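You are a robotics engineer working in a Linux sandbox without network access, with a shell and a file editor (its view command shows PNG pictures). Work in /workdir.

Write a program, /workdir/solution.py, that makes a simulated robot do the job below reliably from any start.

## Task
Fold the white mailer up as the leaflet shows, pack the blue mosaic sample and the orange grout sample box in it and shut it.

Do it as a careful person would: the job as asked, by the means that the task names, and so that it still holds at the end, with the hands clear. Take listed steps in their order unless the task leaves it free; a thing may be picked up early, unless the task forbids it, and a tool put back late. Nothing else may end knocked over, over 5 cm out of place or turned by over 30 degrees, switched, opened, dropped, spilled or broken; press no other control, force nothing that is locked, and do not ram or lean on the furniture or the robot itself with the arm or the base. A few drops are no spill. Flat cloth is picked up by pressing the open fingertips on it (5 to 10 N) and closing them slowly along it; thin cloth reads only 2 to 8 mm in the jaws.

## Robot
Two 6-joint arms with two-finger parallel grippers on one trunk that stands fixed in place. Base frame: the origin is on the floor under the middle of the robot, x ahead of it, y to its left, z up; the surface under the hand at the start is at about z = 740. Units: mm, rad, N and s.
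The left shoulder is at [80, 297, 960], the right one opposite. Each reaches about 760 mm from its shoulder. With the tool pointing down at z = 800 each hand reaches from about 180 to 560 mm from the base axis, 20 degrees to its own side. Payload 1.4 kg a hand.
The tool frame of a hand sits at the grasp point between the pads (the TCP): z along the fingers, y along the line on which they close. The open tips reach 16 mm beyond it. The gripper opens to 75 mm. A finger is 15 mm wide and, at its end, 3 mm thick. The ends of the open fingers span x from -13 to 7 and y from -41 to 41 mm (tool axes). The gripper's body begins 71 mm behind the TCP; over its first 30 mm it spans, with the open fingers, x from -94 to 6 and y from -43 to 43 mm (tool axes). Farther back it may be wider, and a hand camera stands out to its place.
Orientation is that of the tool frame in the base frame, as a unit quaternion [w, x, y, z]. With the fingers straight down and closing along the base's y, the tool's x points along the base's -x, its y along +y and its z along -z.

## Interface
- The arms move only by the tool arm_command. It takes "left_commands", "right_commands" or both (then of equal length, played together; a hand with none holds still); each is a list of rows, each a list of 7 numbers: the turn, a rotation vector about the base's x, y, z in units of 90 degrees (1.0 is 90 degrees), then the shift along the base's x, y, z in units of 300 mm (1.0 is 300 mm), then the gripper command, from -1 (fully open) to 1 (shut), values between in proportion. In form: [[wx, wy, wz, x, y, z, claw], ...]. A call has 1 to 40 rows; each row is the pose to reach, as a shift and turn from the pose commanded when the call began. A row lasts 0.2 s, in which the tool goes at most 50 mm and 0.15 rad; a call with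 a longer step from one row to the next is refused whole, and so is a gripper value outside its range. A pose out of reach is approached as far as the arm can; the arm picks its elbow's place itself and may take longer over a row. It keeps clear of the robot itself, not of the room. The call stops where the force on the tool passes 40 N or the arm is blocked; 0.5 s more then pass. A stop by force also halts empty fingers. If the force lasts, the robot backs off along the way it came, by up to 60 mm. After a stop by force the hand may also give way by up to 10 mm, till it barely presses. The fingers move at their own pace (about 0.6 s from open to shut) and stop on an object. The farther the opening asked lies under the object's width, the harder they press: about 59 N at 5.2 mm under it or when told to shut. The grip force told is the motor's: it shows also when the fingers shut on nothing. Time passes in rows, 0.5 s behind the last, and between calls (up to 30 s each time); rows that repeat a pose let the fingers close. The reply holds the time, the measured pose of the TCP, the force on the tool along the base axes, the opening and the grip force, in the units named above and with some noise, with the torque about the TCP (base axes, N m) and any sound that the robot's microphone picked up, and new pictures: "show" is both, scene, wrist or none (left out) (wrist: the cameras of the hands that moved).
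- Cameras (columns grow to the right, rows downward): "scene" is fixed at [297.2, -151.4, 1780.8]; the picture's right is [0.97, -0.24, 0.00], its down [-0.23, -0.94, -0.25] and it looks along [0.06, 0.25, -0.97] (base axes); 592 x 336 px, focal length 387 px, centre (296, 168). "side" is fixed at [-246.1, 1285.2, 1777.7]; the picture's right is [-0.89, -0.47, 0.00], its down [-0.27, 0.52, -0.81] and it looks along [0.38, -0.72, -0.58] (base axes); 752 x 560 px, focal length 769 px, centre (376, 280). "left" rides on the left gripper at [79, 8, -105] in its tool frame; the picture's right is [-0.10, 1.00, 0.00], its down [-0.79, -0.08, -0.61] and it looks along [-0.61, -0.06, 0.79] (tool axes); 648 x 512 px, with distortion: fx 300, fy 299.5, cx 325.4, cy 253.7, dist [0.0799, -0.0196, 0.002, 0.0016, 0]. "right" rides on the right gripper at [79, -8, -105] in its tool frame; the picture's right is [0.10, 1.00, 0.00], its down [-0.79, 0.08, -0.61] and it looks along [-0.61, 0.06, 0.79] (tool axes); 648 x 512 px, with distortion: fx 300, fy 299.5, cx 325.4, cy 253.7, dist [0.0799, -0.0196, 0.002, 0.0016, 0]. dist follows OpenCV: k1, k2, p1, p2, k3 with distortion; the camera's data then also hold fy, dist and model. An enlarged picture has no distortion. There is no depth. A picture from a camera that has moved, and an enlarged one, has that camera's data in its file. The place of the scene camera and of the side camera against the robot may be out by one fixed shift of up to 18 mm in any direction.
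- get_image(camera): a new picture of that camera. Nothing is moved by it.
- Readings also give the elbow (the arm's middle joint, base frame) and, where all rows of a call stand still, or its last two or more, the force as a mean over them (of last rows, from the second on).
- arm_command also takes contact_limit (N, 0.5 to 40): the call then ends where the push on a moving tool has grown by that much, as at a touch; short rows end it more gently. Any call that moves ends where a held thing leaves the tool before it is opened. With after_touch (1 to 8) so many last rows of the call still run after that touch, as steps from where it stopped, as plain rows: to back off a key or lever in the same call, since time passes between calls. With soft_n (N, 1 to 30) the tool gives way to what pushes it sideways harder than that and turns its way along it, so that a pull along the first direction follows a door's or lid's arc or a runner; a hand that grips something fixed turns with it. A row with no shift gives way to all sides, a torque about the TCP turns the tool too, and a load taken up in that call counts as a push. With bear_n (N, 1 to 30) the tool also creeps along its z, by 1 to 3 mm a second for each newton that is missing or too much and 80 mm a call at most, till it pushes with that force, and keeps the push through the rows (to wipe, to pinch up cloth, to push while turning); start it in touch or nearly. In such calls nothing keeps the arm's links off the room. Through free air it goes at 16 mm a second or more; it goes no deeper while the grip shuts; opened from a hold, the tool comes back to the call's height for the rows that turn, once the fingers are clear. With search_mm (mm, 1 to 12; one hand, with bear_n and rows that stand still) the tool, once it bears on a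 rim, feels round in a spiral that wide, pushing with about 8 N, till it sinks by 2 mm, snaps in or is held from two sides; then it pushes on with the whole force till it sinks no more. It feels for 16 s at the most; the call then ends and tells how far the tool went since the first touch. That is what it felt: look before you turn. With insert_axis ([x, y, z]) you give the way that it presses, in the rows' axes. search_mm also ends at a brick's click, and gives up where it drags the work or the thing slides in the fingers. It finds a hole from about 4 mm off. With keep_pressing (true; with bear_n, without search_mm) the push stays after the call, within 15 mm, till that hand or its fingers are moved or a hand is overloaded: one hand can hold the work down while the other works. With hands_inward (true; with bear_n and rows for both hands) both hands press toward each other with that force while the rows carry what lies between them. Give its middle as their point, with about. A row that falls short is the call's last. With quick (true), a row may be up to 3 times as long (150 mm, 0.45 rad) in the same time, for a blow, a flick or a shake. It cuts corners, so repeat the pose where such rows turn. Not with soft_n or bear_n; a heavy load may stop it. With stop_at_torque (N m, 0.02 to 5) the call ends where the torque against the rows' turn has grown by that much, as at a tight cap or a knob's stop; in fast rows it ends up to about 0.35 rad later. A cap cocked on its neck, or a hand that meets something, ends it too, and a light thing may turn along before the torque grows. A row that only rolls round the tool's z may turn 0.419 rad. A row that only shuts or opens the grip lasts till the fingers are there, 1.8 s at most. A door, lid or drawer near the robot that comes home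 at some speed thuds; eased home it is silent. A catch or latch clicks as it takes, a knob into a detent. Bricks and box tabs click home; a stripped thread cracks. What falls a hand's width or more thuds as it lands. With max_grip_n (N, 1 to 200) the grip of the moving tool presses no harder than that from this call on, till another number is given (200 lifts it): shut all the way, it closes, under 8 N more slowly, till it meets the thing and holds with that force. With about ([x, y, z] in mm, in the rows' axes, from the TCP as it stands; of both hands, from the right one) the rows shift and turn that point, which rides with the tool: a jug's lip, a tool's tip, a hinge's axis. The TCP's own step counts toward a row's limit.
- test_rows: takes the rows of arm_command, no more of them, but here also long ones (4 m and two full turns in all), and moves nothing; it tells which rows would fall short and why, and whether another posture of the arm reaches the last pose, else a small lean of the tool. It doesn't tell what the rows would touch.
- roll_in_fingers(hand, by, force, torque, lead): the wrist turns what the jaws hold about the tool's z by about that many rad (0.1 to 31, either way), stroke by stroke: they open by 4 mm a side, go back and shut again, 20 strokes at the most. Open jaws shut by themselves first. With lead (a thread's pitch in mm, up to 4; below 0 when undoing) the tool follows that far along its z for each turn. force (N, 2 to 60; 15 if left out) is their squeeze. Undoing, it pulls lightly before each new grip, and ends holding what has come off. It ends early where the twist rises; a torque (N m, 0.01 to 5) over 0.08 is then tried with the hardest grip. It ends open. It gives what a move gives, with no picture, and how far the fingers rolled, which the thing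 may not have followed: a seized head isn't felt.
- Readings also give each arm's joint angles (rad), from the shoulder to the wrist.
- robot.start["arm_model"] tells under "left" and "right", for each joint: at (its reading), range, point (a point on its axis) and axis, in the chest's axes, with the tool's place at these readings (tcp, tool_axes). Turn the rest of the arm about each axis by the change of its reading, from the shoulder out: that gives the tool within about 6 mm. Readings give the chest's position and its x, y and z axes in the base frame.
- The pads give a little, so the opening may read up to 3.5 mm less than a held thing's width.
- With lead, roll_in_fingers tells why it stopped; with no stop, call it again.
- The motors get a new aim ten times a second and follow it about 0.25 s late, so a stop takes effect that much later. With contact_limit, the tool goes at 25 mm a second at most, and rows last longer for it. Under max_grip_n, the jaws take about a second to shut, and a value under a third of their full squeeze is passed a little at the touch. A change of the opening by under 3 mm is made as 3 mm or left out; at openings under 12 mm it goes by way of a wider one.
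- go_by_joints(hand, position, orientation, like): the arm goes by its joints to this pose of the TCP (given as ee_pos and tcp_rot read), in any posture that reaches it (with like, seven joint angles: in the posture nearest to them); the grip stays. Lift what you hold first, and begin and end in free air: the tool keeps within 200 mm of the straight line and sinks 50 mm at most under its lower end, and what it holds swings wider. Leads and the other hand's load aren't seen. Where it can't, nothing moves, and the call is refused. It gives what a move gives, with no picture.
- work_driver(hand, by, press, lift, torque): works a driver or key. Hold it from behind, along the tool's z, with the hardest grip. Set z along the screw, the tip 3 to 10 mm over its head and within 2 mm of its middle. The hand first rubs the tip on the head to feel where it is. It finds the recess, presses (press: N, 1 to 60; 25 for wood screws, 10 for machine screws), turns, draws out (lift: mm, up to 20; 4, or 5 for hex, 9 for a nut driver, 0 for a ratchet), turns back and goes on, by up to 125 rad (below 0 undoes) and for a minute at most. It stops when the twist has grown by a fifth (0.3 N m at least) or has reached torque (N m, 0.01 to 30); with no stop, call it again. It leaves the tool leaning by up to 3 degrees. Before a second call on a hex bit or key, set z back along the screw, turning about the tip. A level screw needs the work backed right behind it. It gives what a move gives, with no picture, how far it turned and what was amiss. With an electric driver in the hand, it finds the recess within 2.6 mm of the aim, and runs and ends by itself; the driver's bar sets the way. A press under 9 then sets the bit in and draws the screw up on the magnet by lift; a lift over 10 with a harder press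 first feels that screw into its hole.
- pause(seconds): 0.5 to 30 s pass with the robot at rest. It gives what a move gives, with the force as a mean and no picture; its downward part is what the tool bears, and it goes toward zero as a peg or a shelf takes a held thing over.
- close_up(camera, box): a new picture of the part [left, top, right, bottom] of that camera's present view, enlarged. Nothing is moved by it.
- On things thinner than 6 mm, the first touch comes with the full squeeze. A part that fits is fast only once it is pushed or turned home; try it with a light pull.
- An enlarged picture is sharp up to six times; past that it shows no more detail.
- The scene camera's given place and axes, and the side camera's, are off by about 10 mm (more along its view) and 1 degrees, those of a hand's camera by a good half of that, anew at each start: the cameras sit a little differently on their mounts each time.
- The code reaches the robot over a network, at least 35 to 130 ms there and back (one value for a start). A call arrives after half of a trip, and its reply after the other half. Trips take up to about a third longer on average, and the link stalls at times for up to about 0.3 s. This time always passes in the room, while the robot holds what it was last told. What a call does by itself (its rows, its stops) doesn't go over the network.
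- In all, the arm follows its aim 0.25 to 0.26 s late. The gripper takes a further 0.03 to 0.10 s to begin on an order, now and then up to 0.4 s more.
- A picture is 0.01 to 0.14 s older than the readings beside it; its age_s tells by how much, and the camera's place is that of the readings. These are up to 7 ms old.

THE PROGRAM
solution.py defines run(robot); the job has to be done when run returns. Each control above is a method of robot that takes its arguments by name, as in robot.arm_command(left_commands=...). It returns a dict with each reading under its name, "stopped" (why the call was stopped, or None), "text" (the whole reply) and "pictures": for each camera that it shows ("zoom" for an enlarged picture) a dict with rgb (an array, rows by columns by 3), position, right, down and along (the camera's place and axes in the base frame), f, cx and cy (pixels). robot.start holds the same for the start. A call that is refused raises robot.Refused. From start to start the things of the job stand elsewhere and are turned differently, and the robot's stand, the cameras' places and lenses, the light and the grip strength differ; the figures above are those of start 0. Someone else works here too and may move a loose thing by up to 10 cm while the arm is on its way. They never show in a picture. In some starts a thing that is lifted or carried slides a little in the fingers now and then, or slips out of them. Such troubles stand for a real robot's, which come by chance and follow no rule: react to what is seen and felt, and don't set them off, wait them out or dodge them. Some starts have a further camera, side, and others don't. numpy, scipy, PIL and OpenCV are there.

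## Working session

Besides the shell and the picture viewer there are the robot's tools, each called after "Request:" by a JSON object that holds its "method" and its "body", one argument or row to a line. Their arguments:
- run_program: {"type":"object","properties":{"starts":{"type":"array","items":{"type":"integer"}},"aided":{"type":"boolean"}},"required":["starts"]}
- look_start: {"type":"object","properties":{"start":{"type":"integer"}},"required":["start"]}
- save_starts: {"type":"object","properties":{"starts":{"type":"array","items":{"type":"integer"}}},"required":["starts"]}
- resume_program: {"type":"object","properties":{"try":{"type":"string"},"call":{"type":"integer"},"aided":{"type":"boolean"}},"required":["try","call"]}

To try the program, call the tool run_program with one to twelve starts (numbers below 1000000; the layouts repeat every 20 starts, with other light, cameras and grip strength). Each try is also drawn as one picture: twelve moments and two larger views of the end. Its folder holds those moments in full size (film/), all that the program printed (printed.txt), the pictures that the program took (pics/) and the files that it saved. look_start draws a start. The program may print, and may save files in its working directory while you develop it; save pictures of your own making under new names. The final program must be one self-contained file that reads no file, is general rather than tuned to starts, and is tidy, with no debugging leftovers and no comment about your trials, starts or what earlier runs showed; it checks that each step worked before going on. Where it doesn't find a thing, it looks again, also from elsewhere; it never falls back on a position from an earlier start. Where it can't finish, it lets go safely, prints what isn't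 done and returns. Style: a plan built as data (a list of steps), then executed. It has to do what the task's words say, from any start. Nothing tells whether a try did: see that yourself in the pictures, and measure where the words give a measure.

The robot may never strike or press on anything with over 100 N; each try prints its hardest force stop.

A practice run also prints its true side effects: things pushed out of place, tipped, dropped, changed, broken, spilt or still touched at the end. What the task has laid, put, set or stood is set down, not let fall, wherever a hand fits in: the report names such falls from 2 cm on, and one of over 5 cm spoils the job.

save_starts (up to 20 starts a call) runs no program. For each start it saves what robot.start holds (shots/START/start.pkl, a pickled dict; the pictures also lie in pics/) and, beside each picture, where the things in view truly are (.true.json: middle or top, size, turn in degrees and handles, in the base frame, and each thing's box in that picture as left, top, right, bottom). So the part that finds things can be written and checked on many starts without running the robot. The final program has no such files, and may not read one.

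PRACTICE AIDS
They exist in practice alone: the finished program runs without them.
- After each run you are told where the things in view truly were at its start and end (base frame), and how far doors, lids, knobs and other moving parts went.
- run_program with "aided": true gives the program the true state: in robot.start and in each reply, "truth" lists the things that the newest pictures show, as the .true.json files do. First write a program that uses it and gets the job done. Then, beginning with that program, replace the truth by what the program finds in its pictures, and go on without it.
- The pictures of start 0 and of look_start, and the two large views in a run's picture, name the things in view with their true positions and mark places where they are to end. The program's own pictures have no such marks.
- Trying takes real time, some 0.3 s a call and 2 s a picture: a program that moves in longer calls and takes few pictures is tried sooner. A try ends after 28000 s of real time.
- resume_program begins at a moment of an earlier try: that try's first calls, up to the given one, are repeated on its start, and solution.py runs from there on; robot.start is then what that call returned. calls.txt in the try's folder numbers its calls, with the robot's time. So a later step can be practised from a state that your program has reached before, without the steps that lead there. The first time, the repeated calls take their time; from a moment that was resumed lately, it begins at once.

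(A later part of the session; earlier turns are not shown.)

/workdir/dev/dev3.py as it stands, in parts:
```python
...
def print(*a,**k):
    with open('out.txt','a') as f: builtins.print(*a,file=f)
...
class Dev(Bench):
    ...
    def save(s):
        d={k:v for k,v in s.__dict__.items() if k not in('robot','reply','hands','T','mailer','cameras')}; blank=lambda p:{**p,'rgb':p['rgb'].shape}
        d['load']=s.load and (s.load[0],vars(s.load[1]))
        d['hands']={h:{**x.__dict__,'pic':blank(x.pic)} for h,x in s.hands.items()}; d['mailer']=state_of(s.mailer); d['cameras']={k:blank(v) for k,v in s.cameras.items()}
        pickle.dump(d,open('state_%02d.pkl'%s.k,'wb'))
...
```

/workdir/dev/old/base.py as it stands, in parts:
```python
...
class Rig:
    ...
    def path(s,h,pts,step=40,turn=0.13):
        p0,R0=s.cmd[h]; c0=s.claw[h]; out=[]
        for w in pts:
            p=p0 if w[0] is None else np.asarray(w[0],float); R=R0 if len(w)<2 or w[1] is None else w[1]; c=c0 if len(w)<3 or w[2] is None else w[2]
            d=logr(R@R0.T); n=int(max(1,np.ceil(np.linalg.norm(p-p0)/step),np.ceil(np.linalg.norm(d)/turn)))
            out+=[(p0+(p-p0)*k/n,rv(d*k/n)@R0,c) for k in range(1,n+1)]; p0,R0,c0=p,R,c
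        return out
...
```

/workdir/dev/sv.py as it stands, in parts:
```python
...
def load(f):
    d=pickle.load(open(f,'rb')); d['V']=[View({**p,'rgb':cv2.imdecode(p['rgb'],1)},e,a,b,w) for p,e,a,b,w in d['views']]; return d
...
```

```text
truly, parts that move: white mailer front wall turns from 90 (shut) to 0 (open) degrees: 0 at the start, 0 to 89.7 on the way, 89.2 at the end; white mailer back wall turns from 90 (shut) to 0 (open) degrees: -0 at the start, -0.1 to 148.1 on the way, 91.1 at the end; white mailer right outer wall turns from 90 (shut) to 0 (open) degrees: 0 at the start, 0 to 90.5 on the way, 89.6 at the end; white mailer right front ear turns from 90 (shut) to 0 (open) degrees: -0 at the start, -0 to 152.5 on the way, 89.6 at the end; white mailer left outer wall turns from 90 (shut) to 0 (open) degrees: 0 at the start, -1.3 to 90.5 on the way, 89.6 at the end; white mailer left front ear turns from 90 (shut) to 0 (open) degrees: -0 at the start, -0 to 155.6 on the way, 89.6 at the end; white mailer right wall top turns from 90 (shut) to 0 (open) degrees: 0 at the start, 0 to 99.3 on the way, 90.3 at the end; white mailer right back ear turns from 90 (shut) to 0 (open) degrees: 0 at the start, -30.7 to 165.1 on the way, 89.6 at the end
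pack the orange grout sample box: the orange grout sample box is not where it was
The mailer is folded, packed and shut.

start 112: the program ran to its end; ended at 952 s after 644 calls; force stops 0; side effects: none; picture: runs/090_start112/film.png
truly, at the start (base frame, mm): white mailer middle [446.0, 212.0, 741.0], turned -95.0 degrees; blue mosaic sample middle [388.0, -138.0, 760.0], turned -77.0 degrees; white mailer inside top [450.0, 212.0, 743.0], turned -95.0 degrees; orange grout sample box middle [477.0, -121.0, 761.0], turned -82.0 degrees; white mailer front wall middle [351.0, 220.0, 741.0], turned to 0.0 degrees (shut 90.0, open 0.0); white mailer right front ear middle [341.0, 92.0, 741.0], turned to -0.0 degrees (shut 90.0, open 0.0); blue work shorts middle [514.0, -318.0, 772.0], its own corners (two of the hem, then the upper outer ends) [[554.0, -270.0, 741.0], [444.0, -290.0, 741.0], [427.0, -267.0, 766.0], [557.0, -227.0, 745.0]], the middle of its top edge [429.0, -310.0, 785.0], 20% lying open; white mailer left front ear middle [363.0, 349.0, 741.0], turned to -0.0 degrees (shut 90.0, open 0.0); white mailer right outer wall middle [434.0, 78.0, 741.0], turned to 0.0 degrees (shut 90.0, open 0.0); white mailer right wall top middle [431.0, 43.0, 741.0], turned to 0.0 degrees (shut 90.0, open 0.0); white mailer right inner wall middle [428.0, 9.0, 741.0], turned to 0.0 degrees (shut 90.0, open 0.0); white mailer left outer wall middle [457.0, 347.0, 741.0], turned to 0.0 degrees (shut 90.0, open 0.0); white mailer left wall top middle [460.0, 382.0, 741.0], turned to 0.0 degrees (shut 90.0, open 0.0); white mailer back wall middle [541.0, 204.0, 741.0], turned to -0.0 degrees (shut 90.0, open 0.0); sample board middle [433.0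, -130.0, 746.0], turned -79.0 degrees; white mailer right back ear middle [529.0, 76.0, 741.0], turned to 0.0 degrees (shut 90.0, open 0.0)
truly, at the end (base frame, mm): white mailer middle [374.0, 105.0, 741.0], turned -85.0 degrees; blue mosaic sample middle [374.0, 140.0, 751.0], turned -175.0 degrees; white mailer inside top [378.0, 105.0, 743.0], turned -85.0 degrees; orange grout sample box middle [378.0, 70.0, 752.0], turned -175.0 degrees; white mailer left wall top middle [366.0, 205.0, 805.0], turned to 84.3 degrees (shut 90.0, open 0.0)
truly, parts that move: white mailer front wall turns from 90 (shut) to 0 (open) degrees: 0 at the start, -0.2 to 89.5 on the way, 89.3 at the end; white mailer right front ear turns from 90 (shut) to 0 (open) degrees: -0 at the start, -0 to 150.5 on the way, 89.6 at the end; white mailer left front ear turns from 90 (shut) to 0 (open) degrees: -0 at the start, -0 to 155.7 on the way, 89.6 at the end; white mailer right outer wall turns from 90 (shut) to 0 (open) degrees: 0 at the start, 0 to 90.4 on the way, 89.6 at the end; white mailer right wall top turns from 90 (shut) to 0 (open) degrees: 0 at the start, 0 to 99.6 on the way, 91.4 at the end; white mailer right inner wall turns from 90 (shut) to 0 (open) degrees: 0 at the start, 0 to 108.5 on the way, 87.9 at the end; white mailer left outer wall turns from 90 (shut) to 0 (open) degrees: 0 at the start, -2 to 90.5 on the way, 89.6 at the end; white mailer left wall top turns from 90 (shut) to 0 (open) degrees: 0 at the start, 0 to 93 on the way, 84.3 at the end
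The mailer is folded, packed and shut.

start 118: the program ran to its end; ended at 1070 s after 734 calls; force stops 0; side effects: none; picture: runs/090_start118/film.png
truly, at the start (base frame, mm): white mailer middle [309.0, 86.0, 741.0], turned -120.0 degrees; blue mosaic sample middle [268.0, -221.0, 760.0], turned -90.0 degrees; white mailer inside top [313.0, 84.0, 743.0], turned -120.0 degrees; orange grout sample box middle [358.0, -224.0, 761.0], turned -95.0 degrees; sample board middle [313.0, -222.0, 746.0], turned -92.0 degrees; white mailer right lid wing middle [416.0, -110.0, 741.0], turned to 0.0 degrees (shut 90.0, open 0.0); white mailer right back ear middle [326.0, -72.0, 741.0], turned to 0.0 degrees (shut 90.0, open 0.0); white mailer right outer wall middle [241.0, -30.0, 741.0], turned to 0.0 degrees (shut 90.0, open 0.0); white mailer front wall middle [227.0, 134.0, 741.0], turned to 0.0 degrees (shut 90.0, open 0.0); white mailer right front ear middle [163.0, 23.0, 741.0], turned to -0.0 degrees (shut 90.0, open 0.0); white mailer right wall top middle [224.0, -60.0, 741.0], turned to 0.0 degrees (shut 90.0, open 0.0); white mailer back wall middle [392.0, 38.0, 741.0], turned to -0.0 degrees (shut 90.0, open 0.0); white mailer right inner wall middle [206.0, -90.0, 741.0], turned to 0.0 degrees (shut 90.0, open 0.0); blue work shorts middle [414.0, -418.0, 772.0], its own corners (two of the hem, then the upper outer ends) [[454.0, -370.0, 741.0], [344.0, -390.0, 741.0], [327.0, -367.0, 766.0], [457.0, -327.0, 745.0]], the middle of its top edge [329.0, -410.0, 785.0], 20% lying open; white mailer left outer wall middle [378.0, 203.0, 741.0], turned to 0.0 degrees (shut 90.0, open 0.0); white mailer left front ear middle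 [293.0, 245.0, 741.0], turned to -0.0 degrees (shut 90.0, open 0.0)
truly, at the end (base frame, mm): white mailer middle [367.0, 103.0, 741.0], turned -86.0 degrees; blue mosaic sample middle [369.0, 137.0, 751.0], turned -176.0 degrees; white mailer inside top [371.0, 103.0, 743.0], turned -86.0 degrees; orange grout sample box middle [375.0, 67.0, 752.0], turned -175.0 degrees; blue work shorts middle [414.0, -418.0, 772.0], its own corners (two of the hem, then the upper outer ends) [[454.0, -370.0, 741.0], [344.0, -390.0, 741.0], [327.0, -367.0, 766.0], [457.0, -327.0, 745.0]], the middle of its top edge [329.0, -410.0, 785.0], 20% lying open
truly, parts that move: white mailer right lid wing turns from 90 (shut) to 0 (open) degrees: 0 at the start, -2.1 to 160.5 on the way, 90.5 at the end; white mailer right back ear turns from 90 (shut) to 0 (open) degrees: 0 at the start, -31.1 to 162 on the way, 89.6 at the end; white mailer right outer wall turns from 90 (shut) to 0 (open) degrees: 0 at the start, 0 to 90.5 on the way, 89.6 at the end; white mailer front wall turns from 90 (shut) to 0 (open) degrees: 0 at the start, 0 to 89.7 on the way, 89.3 at the end; white mailer right front ear turns from 90 (shut) to 0 (open) degrees: -0 at the start, -0 to 155.2 on the way, 89.6 at the end; white mailer right wall top turns from 90 (shut) to 0 (open) degrees: 0 at the start, 0 to 98.9 on the way, 90.3 at the end; white mailer back wall turns from 90 (shut) to 0 (open) degrees: -0 at the start, -0 to 148.3 on the way, 91.1 at the end; white mailer right inner wall turns from 90 (shut) to 0 (open) degrees: 0 at the start, 0 to 108 on the way, 89 at the end
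raise the front wall: the front wall did not come up
fold the right front ear in: the right front ear does not stay in
The mailer is folded, packed and shut.
```

```bash
cd /workdir; cp solution.py dev/solution_090.py; ls runs/090_start100 runs/090_start100/film; ls runs/090_start100/pics | tail -8; for d in runs/090_start*; do echo $d; cat $d/printed.txt; done; grep -il 'truth\|true' runs/090_start100/*.txt
```

```text
runs/090_start100:
calls.txt
film
film.png
pics
printed.txt
solution.py

runs/090_start100/film:
00_0s.png
01_47s.png
02_87s.png
03_117s.png
04_165s.png
05_242s.png
06_340s.png
07_467s.png
08_643s.png
09_757s.png
10_887s.png
11_1022s.png
721_zoom.json
721_zoom.png
743_zoom.json
743_zoom.png
744_zoom.json
744_zoom.png
746_right.json
746_right.png
runs/090_start100
tuck the flap in and shut the lid: the lid does not stay shut
The mailer is folded, packed and shut.
runs/090_start101
The mailer is folded, packed and shut.
runs/090_start102
The mailer is folded, packed and shut.
runs/090_start103
raise the front wall: the front wall did not come up
The mailer is folded, packed and shut.
runs/090_start104
The mailer is folded, packed and shut.
runs/090_start105
The mailer is folded, packed and shut.
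runs/090_start106
pack the orange grout sample box: the orange grout sample box is not where it was
The mailer is folded, packed and shut.
runs/090_start107
The mailer is folded, packed and shut.
runs/090_start108
fold the right front ear in: the right front ear does not stay in
fold the right front ear in: the right front ear does not stay in
fold the right front ear in: the right front ear does not stay in
The mailer is folded, packed and shut.
runs/090_start109
pack the orange grout sample box: the orange grout sample box is not where it was
The mailer is folded, packed and shut.
runs/090_start112
The mailer is folded, packed and shut.
runs/090_start118
raise the front wall: the front wall did not come up
fold the right front ear in: the right front ear does not stay in
The mailer is folded, packed and shut.
```

View /workdir/runs/090_start100/film.png

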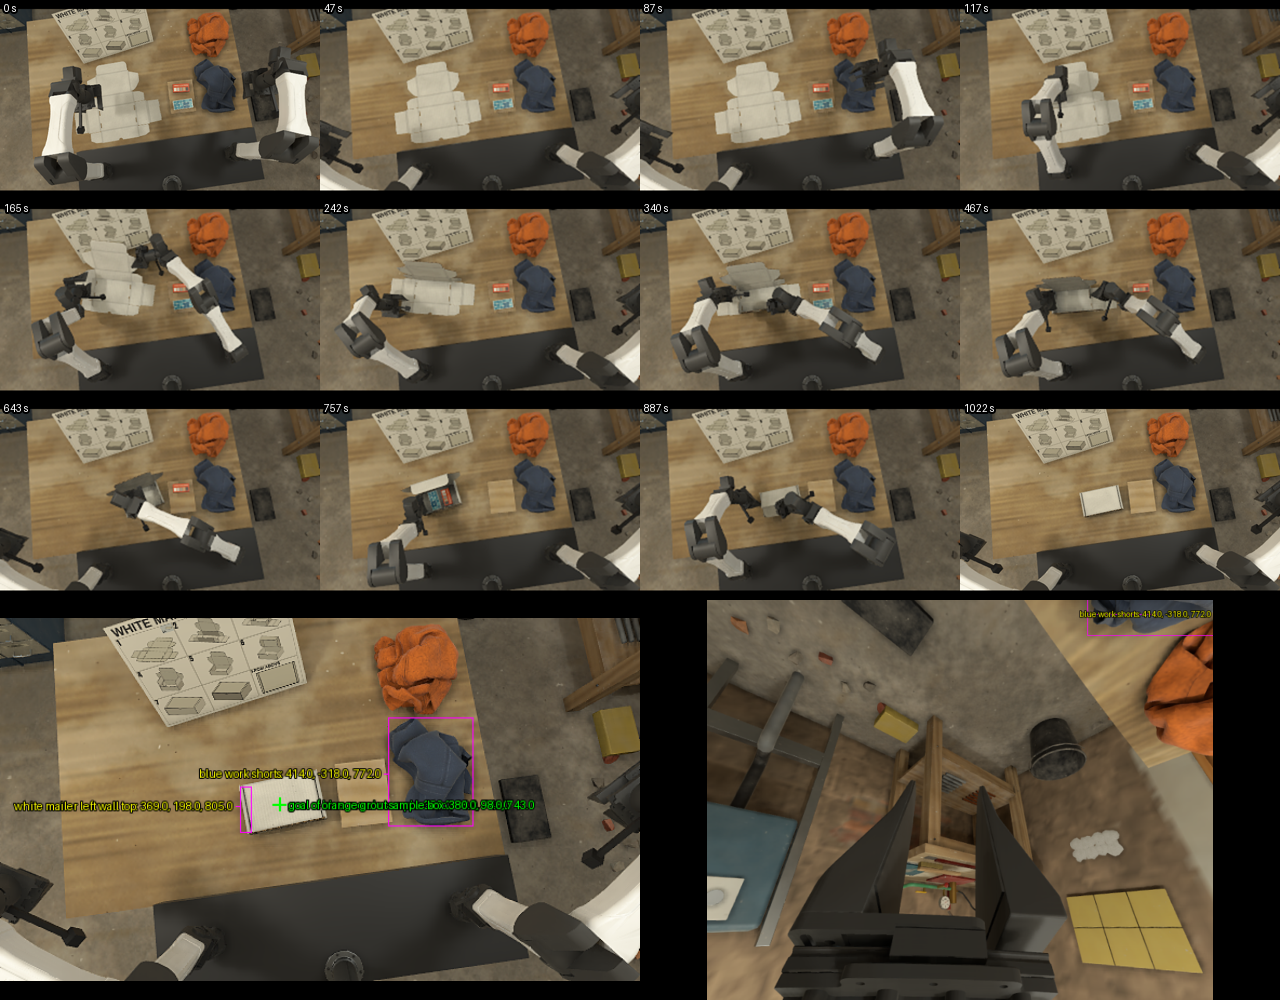

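```bash
cd /workdir; for d in runs/090_start*; do echo $d $(ls $d/pics/*.png | sort -t/ -k4 -n | tail -5 | xargs -n1 basename); done; python3 - <<'E'
import json,glob
for f in sorted(glob.glob('runs/090_start100/pics/7[2-4]*.json')): 
    d=json.load(open(f)); print(f,{k:d[k] for k in d if k in('position','f','width','height')})
E
sed -n '/^def shut_lid/,$p' dev/close.py; tail -12 runs/090_start100/calls.txt
```

```text
runs/090_start100 720_zoom.png 721_zoom.png 743_zoom.png 744_zoom.png 746_right.png
runs/090_start101 657_zoom.png 658_right.png 683_zoom.png 684_zoom.png 686_right.png
runs/090_start102 648_zoom.png 649_right.png 673_zoom.png 674_zoom.png 676_right.png
runs/090_start103 696_zoom.png 697_right.png 726_zoom.png 727_zoom.png 729_right.png
runs/090_start104 674_zoom.png 675_right.png 700_zoom.png 701_zoom.png 703_right.png
runs/090_start105 670_zoom.png 671_right.png 696_zoom.png 697_zoom.png 699_right.png
runs/090_start106 686_zoom.png 687_right.png 708_zoom.png 709_zoom.png 712_right.png
runs/090_start107 639_zoom.png 640_right.png 663_zoom.png 664_zoom.png 666_right.png
runs/090_start108 715_zoom.png 716_right.png 741_zoom.png 742_zoom.png 744_right.png
runs/090_start109 649_zoom.png 650_right.png 671_zoom.png 672_zoom.png 674_right.png
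runs/090_start112 664_zoom.png 665_right.png 690_zoom.png 691_zoom.png 693_right.png
runs/090_start118 756_zoom.png 757_right.png 782_zoom.png 783_zoom.png 785_right.png
runs/090_start100/pics/720_zoom.json {'position': [225.2, 3.7, 1791.1], 'f': 704.3}
runs/090_start100/pics/721_zoom.json {'position': [1074.3, 177.8, 1464.5], 'f': 1098.0}
runs/090_start100/pics/743_zoom.json {'position': [225.2, 3.7, 1791.1], 'f': 704.3}
runs/090_start100/pics/744_zoom.json {'position': [1074.3, 177.8, 1464.5], 'f': 1097.8}
runs/090_start100/pics/746_right.json {'position': [291.2, -1.9, 991.0], 'f': 300.0}
def shut_lid(bench, side):
    """One finger tucks the flap in behind the front wall while the other leads the lid down and then presses it home."""
    hand, mailer = bench.hands[side], bench.mailer
    upright, rest = 90 - mailer.angles["back"], mailer.angles["flap"]

    def stop(lid, flap, press, lean):
        stage = mailer.but({"lid": lid + upright, "flap": 90 if press else flap})
        crease = Crease(stage, "flap")
        reach = 28 if press else np.clip((3 - 36 * cosd(lid + flap)) / cosd(lid), 10, 28)
        first, second = crease.at(0, -reach, 0, -CARD / 2), crease.at(0, 36, flap, -CARD / 2)
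        tucking = crease.ray(flap + 90) * crease.stiffness * min(1.3 * (flap - rest), flap - rest + 8) / 36
        leading = press or max(0, 4 * (lid - start[0]) + 30 - np.linalg.norm(tucking) * (36 + 124 * cosd(flap))) / (124 - reach)
        if press:
            second, tucking = first + mailer.way(-40 * cosd(flap), 0, 40 * sind(flap)), 0 * UP
        R, half = crease.axes(crease.angle_of(second - first) + 180, lean, -1), (second - first) / 2
        push = wrench((-half, crease.up * leading), (half, tucking))
        return first + half + 6 * abs(sind(lean)) * crease.ray(crease.angle_of(half) - 90), R, 2 * np.linalg.norm(half), push, stage

    start = mailer.angles["lid"] - upright, rest, 0
    course = [(start[0] + t * (54 - start[0]), rest + u * (113 - rest), 0) for t, u in ((0.2, 0.24), (0.4, 0.48), (0.6, 0.72), (0.8, 0.9), (1, 1))]
    course += [(59, 114, 0), (64, 114, 0), (68, 108, 0), (71, -20, 3), (75, 0, 3)]
    home = [(82, 10, 4), (88, 12, 5), (90, 12, 10), (90, 12, 16)]
    if start[0] > 70:
        start, course, home = (min(start[0], 88), 10, 3), [], [key for key in home if key[0] >= min(start[0], 90)]
    lean, = bench.choose(side, product((-45, -52, -38)), lambda lean: [
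        (tip, R, gap, stage) for tip, R, gap, _, stage in (stop(*key, lean) for key in [start, *course[::2], *home[::2]])], ("lid", "flap"), 22)
    tip, R, gap, _, _ = stop(*start, lean)
    bench.fly(side, tip + 35 * UP, R, gap + 4)
    bench.go(side, (tip + 8 * UP,), step=15)
    bench.settle(side)
    bench.track(side, [stop(*key, lean)[:4] for key in course[:-2]], 3.5, step=12, rest=1)
    bench.track(side, [stop(*key, lean)[:4] for key in course[-2:] + home], 2, step=12, rest=1)
    bench.wait(8)
    bench.note("lid pressed", side)  #dev
    bench.let_go(side, hand.gap, 60 * UP)
    bench.park(side)
    bench.mailer = mailer.but({"lid": 90 + upright, "flap": 89, "left wing": 90, "right wing": 90})
    bench.look((), 2, (1, 2), [{"lid": lid + upright, "flap": flap} for lid, flap in ((76, 100), (62, 75), (48, 70), (30, 75))], 18)
    if bench.mailer.angles["lid"] - upright < 83:
        raise Trouble("the lid does not stay shut")
685 985.7 s pause
686 987.4 s arm_command
687 988.6 s arm_command
688 993.6 s arm_command
689 993.7 s close_up
690 993.8 s close_up
691 1003.0 s arm_command
692 1003.1 s get_image
693 1015.6 s arm_command
694 1017.8 s arm_command
695 1019.1 s arm_command
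696 1022.0 s arm_command
```

```bash
cd /workdir; python3 - <<'E'
import glob,os
from PIL import Image, ImageDraw
ds=sorted(glob.glob('runs/090_start*'))
def tile(f,label,sz=(420,330)):
    im=Image.open(f).convert('RGB'); im.thumbnail(sz) if max(im.size)>max(sz) else None
    im=im.resize((sz[0],int(im.size[1]*sz[0]/im.size[0])))
    t=Image.new('RGB',sz); t.paste(im,(0,(sz[1]-im.size[1])//2)); ImageDraw.Draw(t).text((4,4),label,fill=(255,255,0)); return t
for name,k in(('right',-1),('zoomB',-2),('zoomA',-3)):
    M=Image.new('RGB',(420*4,330*3))
    for i,d in enumerate(ds):
        fs=sorted(glob.glob(d+'/pics/*.png'),key=lambda f:int(os.path.basename(f).split('_')[0]))
        M.paste(tile(fs[k],d[-3:]),(420*(i%4),330*(i//4)))
    M.save('/tmp/end_%s.png'%name)
E
```

```text
(no output)
```

View /tmp/end_right.png

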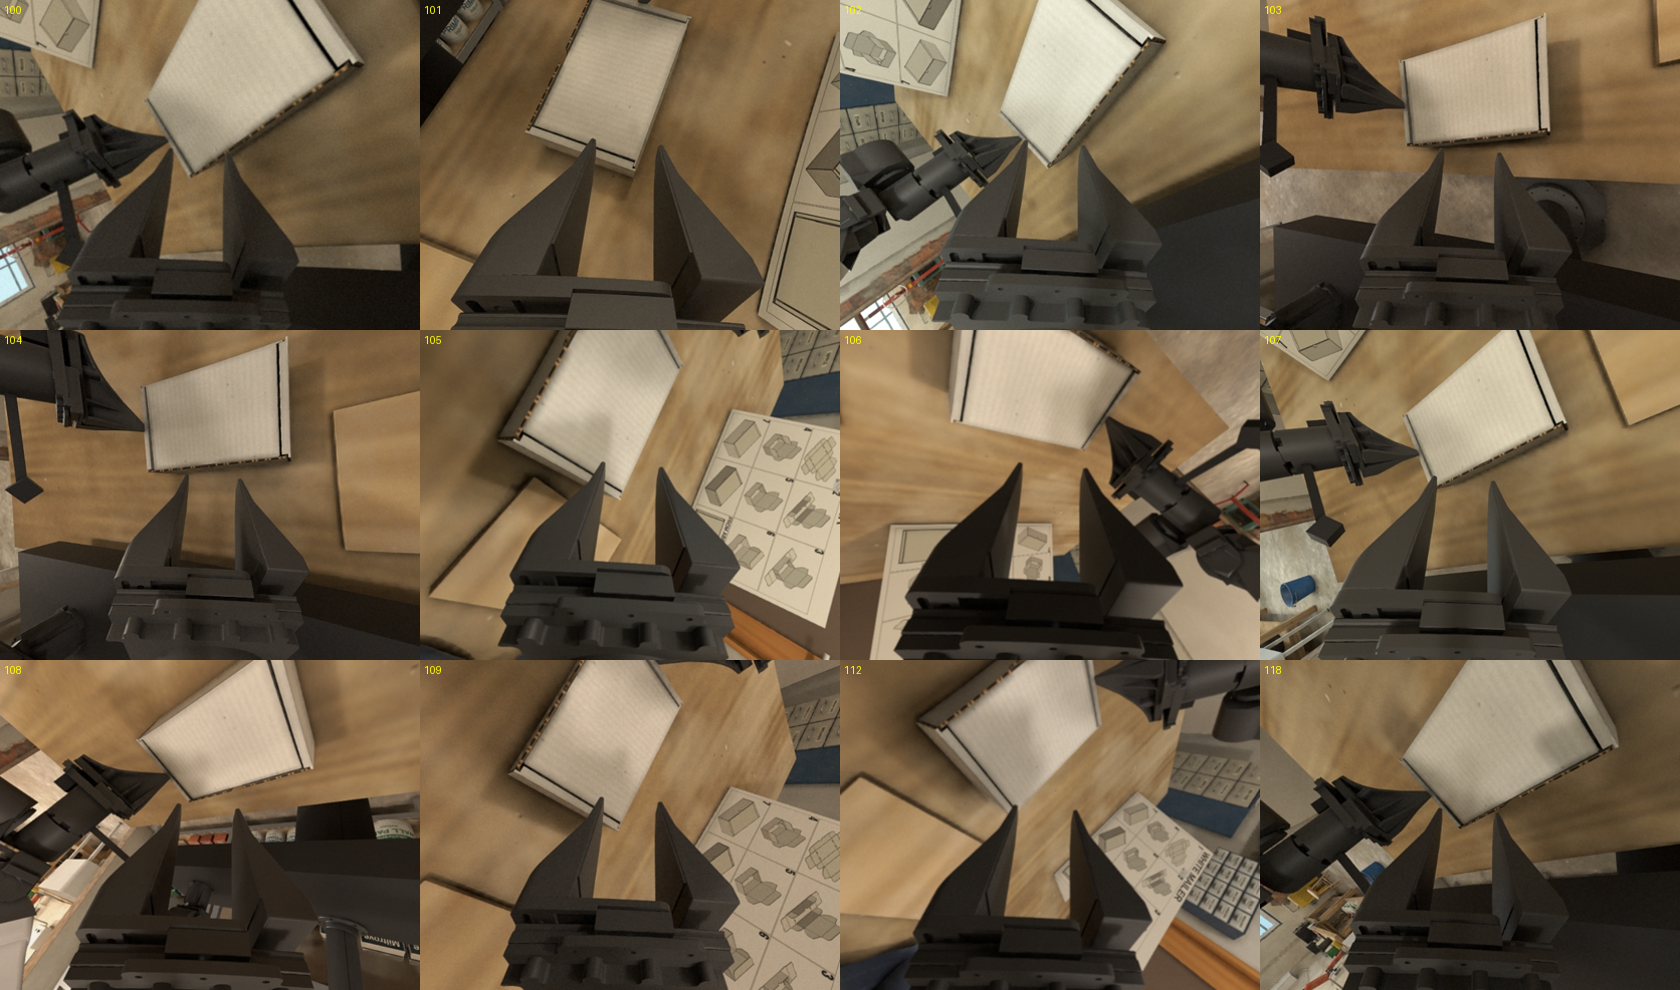

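View /tmp/end_zoomB.png

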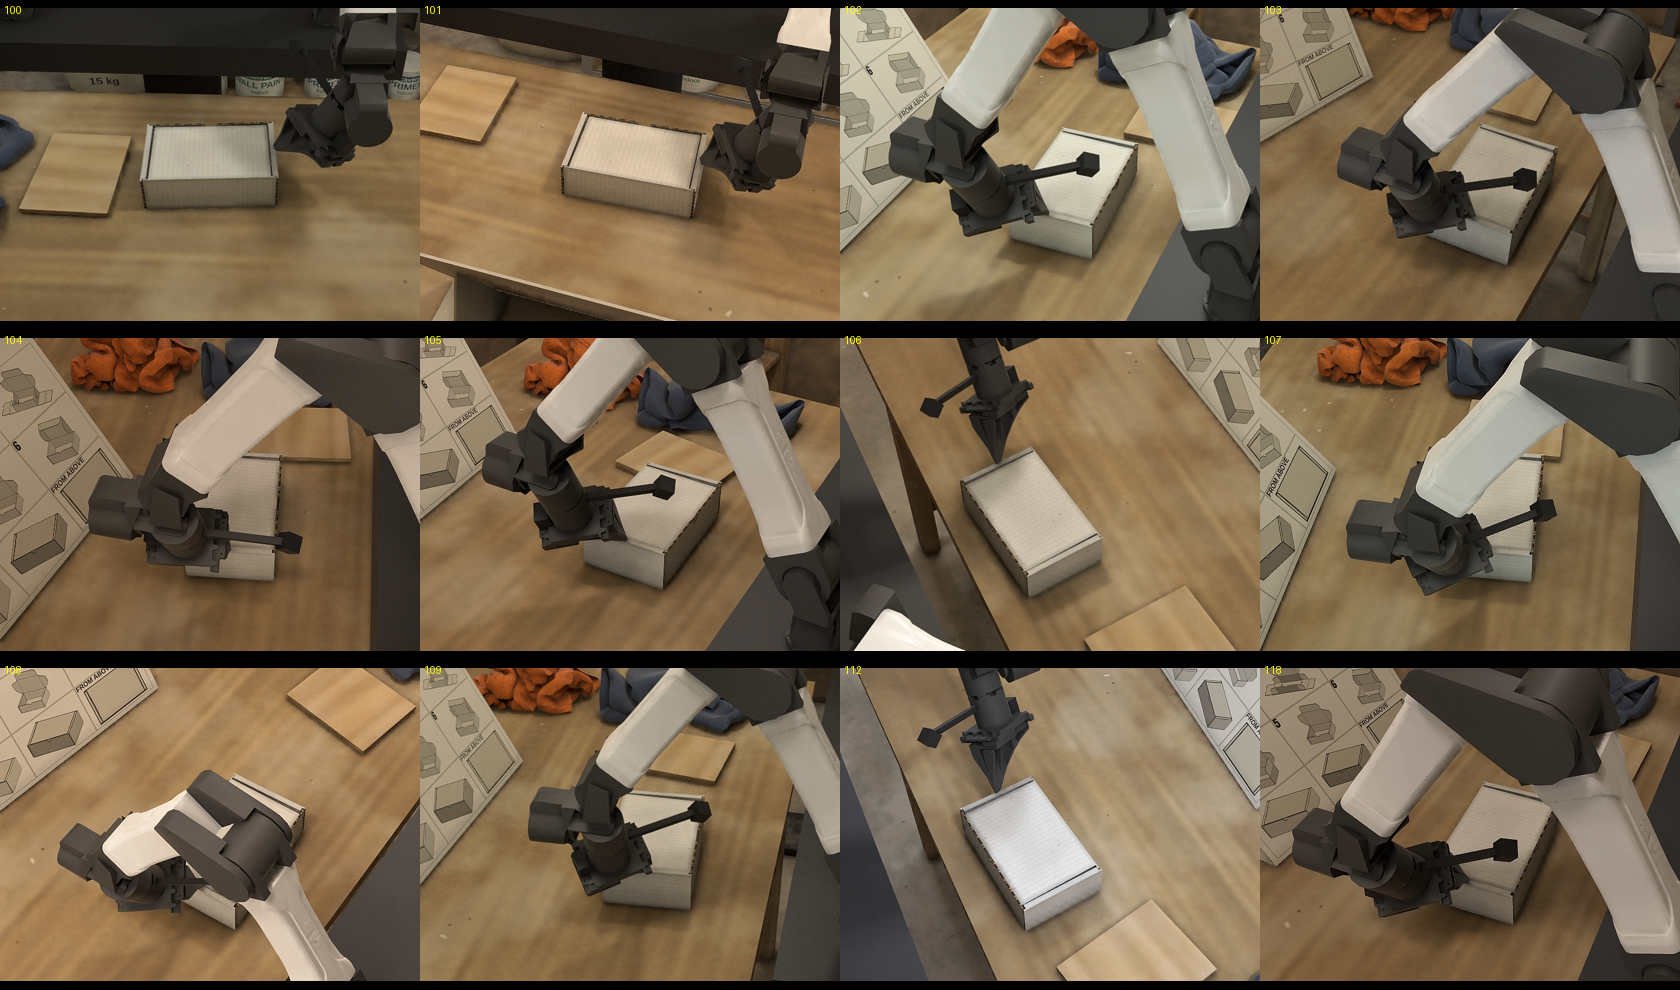

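```bash
cd /workdir; python3 - <<'E'
import glob,os
from PIL import Image, ImageDraw
ds=sorted(glob.glob('runs/090_start*'))
M=Image.new('RGB',(560*3,318*4))
for i,d in enumerate(ds):
    f=sorted(glob.glob(d+'/film/*.png'))[-1]; im=Image.open(f).convert('RGB'); print(d,f,im.size)
    im=im.resize((560,318),Image.LANCZOS); ImageDraw.Draw(im).text((4,4),d[-3:],fill=(255,255,0)); M.paste(im,(560*(i%3),318*(i//3)))
M.save('/tmp/end_film.png')
M=Image.new('RGB',(648*3,512*1))
for i,(s,n) in enumerate(((103,729),(105,699),(112,693))):
    M.paste(Image.open('runs/090_start%d/pics/%d_right.png'%(s,n)).convert('RGB'),(648*i,0))
M.save('/tmp/end_big.png')
E
```

```text
runs/090_start100 runs/090_start100/film/11_1022s.png (640, 400)
runs/090_start101 runs/090_start101/film/11_913s.png (640, 400)
runs/090_start102 runs/090_start102/film/11_888s.png (640, 400)
runs/090_start103 runs/090_start103/film/11_967s.png (640, 400)
runs/090_start104 runs/090_start104/film/11_920s.png (640, 400)
runs/090_start105 runs/090_start105/film/11_971s.png (640, 400)
runs/090_start106 runs/090_start106/film/11_986s.png (640, 400)
runs/090_start107 runs/090_start107/film/11_884s.png (640, 400)
runs/090_start108 runs/090_start108/film/11_1025s.png (640, 400)
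runs/090_start109 runs/090_start109/film/11_960s.png (640, 400)
runs/090_start112 runs/090_start112/film/11_952s.png (640, 400)
runs/090_start118 runs/090_start118/film/11_1070s.png (640, 400)
```

View /tmp/end_film.png

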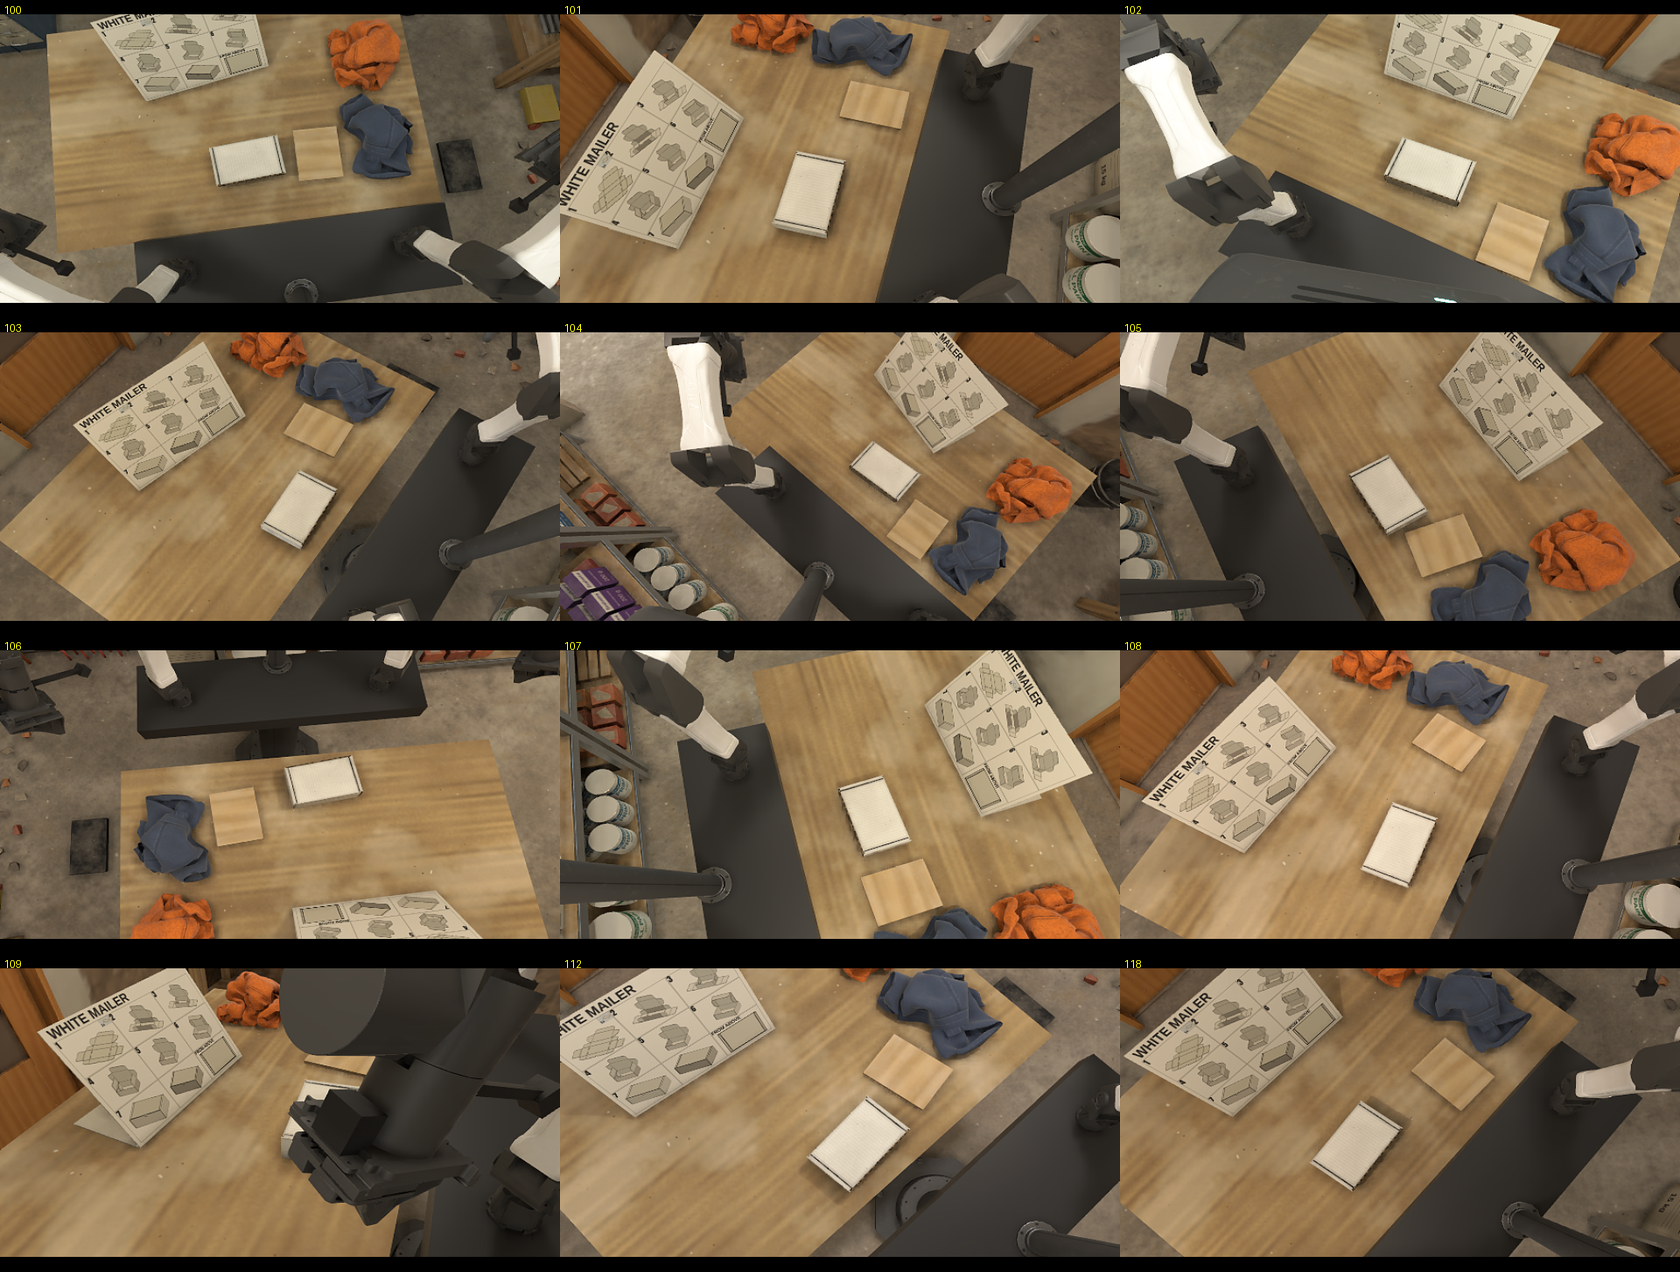

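View /tmp/end_big.png

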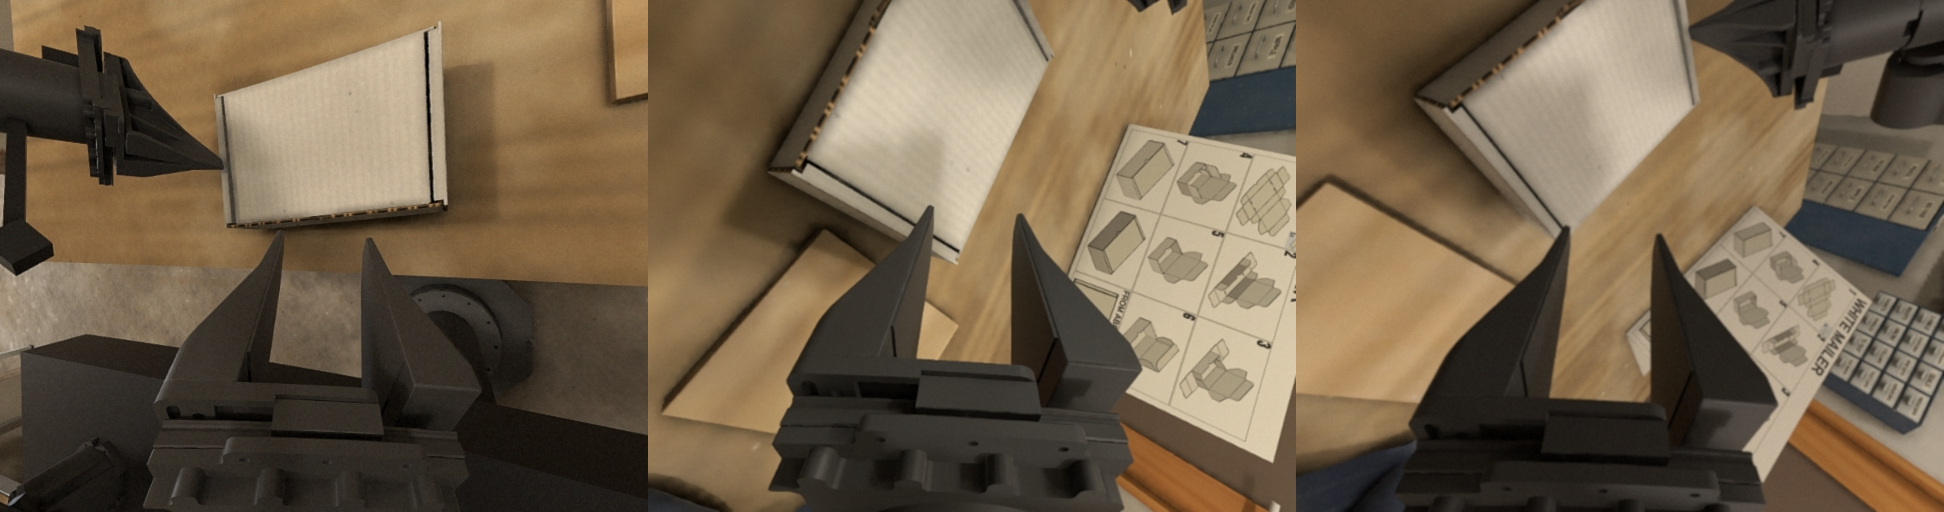

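```bash
cd /workdir; for s in 61 63 70 78; do echo == $s; grep -n 'STEP\|LT=\|LWT\|heard' runs/088_start$s/out.txt | awk '/STEP 11 /{p=1} p' | sed -E 's/.*(STEP [0-9]+).*/\1/; s/.*(heard[^]]*).*/\1/; s/^[0-9]+:([0-9]+) +T ?([a-z]*).*(LT=[0-9.-]+).*/\1 \2 \3/; s/^[0-9]+:([0-9]+) t=.*(LT=[^ ]+).*/\1 look \2/' | tr '\n' ';' | cut -c1-1500; echo; done; sed -n '/^def seat_side/,/^def take_side/p' dev/folds.py; sed -n '/^def pin_wall/,/^def fold_wing/p' dev/close.py
```

```text
== 61
STEP 11;274  LT=72.0;280 look LT=69(77);heard: click, click';284  LT=80.7;286  LT=90.9;STEP 12;STEP 13;STEP 14;STEP 15;STEP 16;STEP 17;heard: click, click';STEP 18;STEP 19;STEP 20;STEP 21;STEP 22;STEP 23;STEP 24;STEP 25;STEP 26;STEP 27;STEP 28;STEP 29;STEP 30;STEP 31;STEP 32;STEP 33;STEP 34;STEP 35;STEP 36;

== 63
STEP 11;308  LT=69.5;324  LT=71.5;326  LT=75.5;heard: click, click';328  LT=84.1;330  LT=90.0;STEP 12;STEP 13;STEP 14;STEP 15;STEP 16;STEP 17;heard: click, click';STEP 18;STEP 19;STEP 20;STEP 21;STEP 22;STEP 23;STEP 24;STEP 25;STEP 26;STEP 27;STEP 28;STEP 29;STEP 30;STEP 31;STEP 32;STEP 33;STEP 34;STEP 35;STEP 36;

== 70
STEP 11;305  LT=71.3;317  LT=78.9;heard: click, click';323  LT=90.0;STEP 12;STEP 13;STEP 14;STEP 15;STEP 16;STEP 17;heard: click, click';STEP 18;STEP 19;STEP 20;STEP 21;STEP 22;STEP 23;STEP 24;STEP 25;STEP 26;STEP 27;STEP 28;STEP 29;STEP 30;STEP 31;STEP 32;STEP 33;STEP 34;STEP 35;STEP 36;

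== 78
STEP 11;284  LT=68.7;290 look LT=69(73);296  LT=69.4;heard: click, click';330  LT=82.9;332  LT=89.2;STEP 12;STEP 13;STEP 14;STEP 15;STEP 16;STEP 17;heard: click, click';STEP 18;STEP 19;STEP 20;STEP 21;STEP 22;STEP 23;STEP 24;STEP 25;STEP 26;STEP 27;STEP 28;STEP 29;STEP 30;STEP 31;STEP 32;STEP 33;STEP 34;STEP 35;STEP 36;

def seat_side(bench, side):
    """Presses the rolled wall down with the palm, while the jaws keep its tabs over their slots, till both tabs have clicked."""
    hand = bench.hands[side]

    def stop(along, height, lean=-47, force=0, jaws=None, outward=0):
        crease = Crease(bench.mailer, side + " outer")
        push = wrench((48 * UP - 62 * crease.along, force * (DOWN + 0.25 * crease.along)), (0 * UP, outward * crease.out))
        return crease.at(along, crease.locate(hand.pose()[0])[1] + outward, 0, height), crease.axes(0, lean, SIGN[side]), jaws, push

    def press(*how):
        along, _, height = bench.mailer.locate(hand.pose()[0])
        bench.go(side, stop(np.clip(along, 18, 26), np.clip(height - 2.5, 15, 21), -47, *how), step=10, turn=4, rest=2)
        bench.note("press %d" % how[0], side); bench.truth("", ["scene"])  #dev

    def seat():
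        bench.go(side, (None, None, 15, NO_PUSH), max_grip_n=200)
        bench.track(side, [stop(8, 28, -37), stop(17, 30, -44), stop(22, 28)], 4, step=10, turn=4)
        bench.look(visits=(0, 0))
        if bench.mailer.locate(hand.pose()[0])[0] < 17:
            bench.track(side, [stop(22, 28)] * 2, 4, step=10, turn=4)
        bench.note("over", side)  #dev
        bench.go(side, stop(22, 19, -47, 5), step=3, rest=2)
        bench.note("palm", side); bench.truth("", ["scene"])  #dev
        if bench.clicks < 2:
            press(10)
            clamp(bench, side, (8, 14, 20, 200), 10.2)
            press(16, None, 2)
        press(18, 16, 4 * (bench.clicks < 2))
        with suppress(Halt):
            for force in (23, 26, 29):
                if bench.clicks < 2 or force < 28:
                    press(force, 16)
        press(1)
        return bench.clicks >= 2

    for _ in range(4):
        with suppress(Halt):
            if seat():
                square = {side + " " + name: 90 for name in SIDE_PARTS}
                bench.mailer = bench.mailer.but({"front": 89, "back": 89, **square})
                bench.locked.update(square)
                return
    raise Trouble("the %s tabs do not click" % side)


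def note_side_grip(bench, side):
    """The jaws have squared that side wall; their readings tell where the mailer is."""
    bench.anchor(side)
    tip, R = bench.hands[side].goal
    across = R[:, 1] * np.sign(R[:, 1] @ bench.mailer.way(0, 1, 0))
    heading = math.degrees(math.atan2(-across[0], across[1]))
    foot = rz(heading) @ vec(bench.mailer.locate(tip)[0], SIGN[side] * 99.6, 0)
    bench.mailer = bench.mailer.but(place=(*(tip - foot)[:2], heading))
    bench.carry(side, side + " outer")
    bench.note("holds", side); bench.truth("holds", ["scene"])  #dev


def straddle(bench, side):
    """Brings the open jaws down over a standing side wall; the wrist leans away from the lid."""
    def pose(lean, back):
        crease = Crease(bench.mailer, side + " outer")
        R = crease.axes(0, lean, SIGN[side])
        return crease.at(-3, -3.4, 0, 29) - back * R[:, 2], R, 36

    lean, = bench.choose(side, product((-32, -26, -18, -8)), lambda lean: [(*pose(lean, back), bench.mailer) for back in (0, 60)],
                         [side + " " + name for name in SIDE_PARTS], 3)
    bench.approach(side, *pose(lean, 60))
    bench.go(side, pose(lean, 0), step=15)
    bench.settle(side)


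def grip_side(bench, side):
    bench.go(side, (None, None, 0), rest=4, max_grip_n=200)
    if not 5 < bench.hands[side].gap < 13:
        raise Trouble("the %s wall is not between the fingers" % side)


def take_side(bench, side):
def pin_wall(bench, side):
    """Holds the mailer down with the fingertips on top of that side wall."""
    mailer, s = bench.mailer, SIGN[side]
    spot = mailer.at(0, s * 100, 67)
    R = mailer.axes(*bench.choose(side, product((0, -15), (s * 30, s * 38), (180, 180 + s * 30, 180 + s * 60)), lambda *option: [
        (spot, mailer.axes(*option), 0, mailer.but({"lid": a})) for a in (0, 30, 60)], [side + " " + name for name in ("outer", "top", "inner")]))
    bench.approach(side, spot + 30 * UP, R, 0)
    spot = bench.mailer.at(0, s * 100, 67)
    bench.go(side, (spot + 6 * UP,), step=15)
    bench.settle(side)
    bench.go(side, (spot, None, None, mailer.way(0, -2 * s, -20)), rest=2)
    bench.note("pin", side)  #dev
    if bench.hands[side].pose()[0][2] < spot[2] - 8:
        raise Trouble("the %s wall is not under the fingers" % side)


def fold_wing(bench, side):
```

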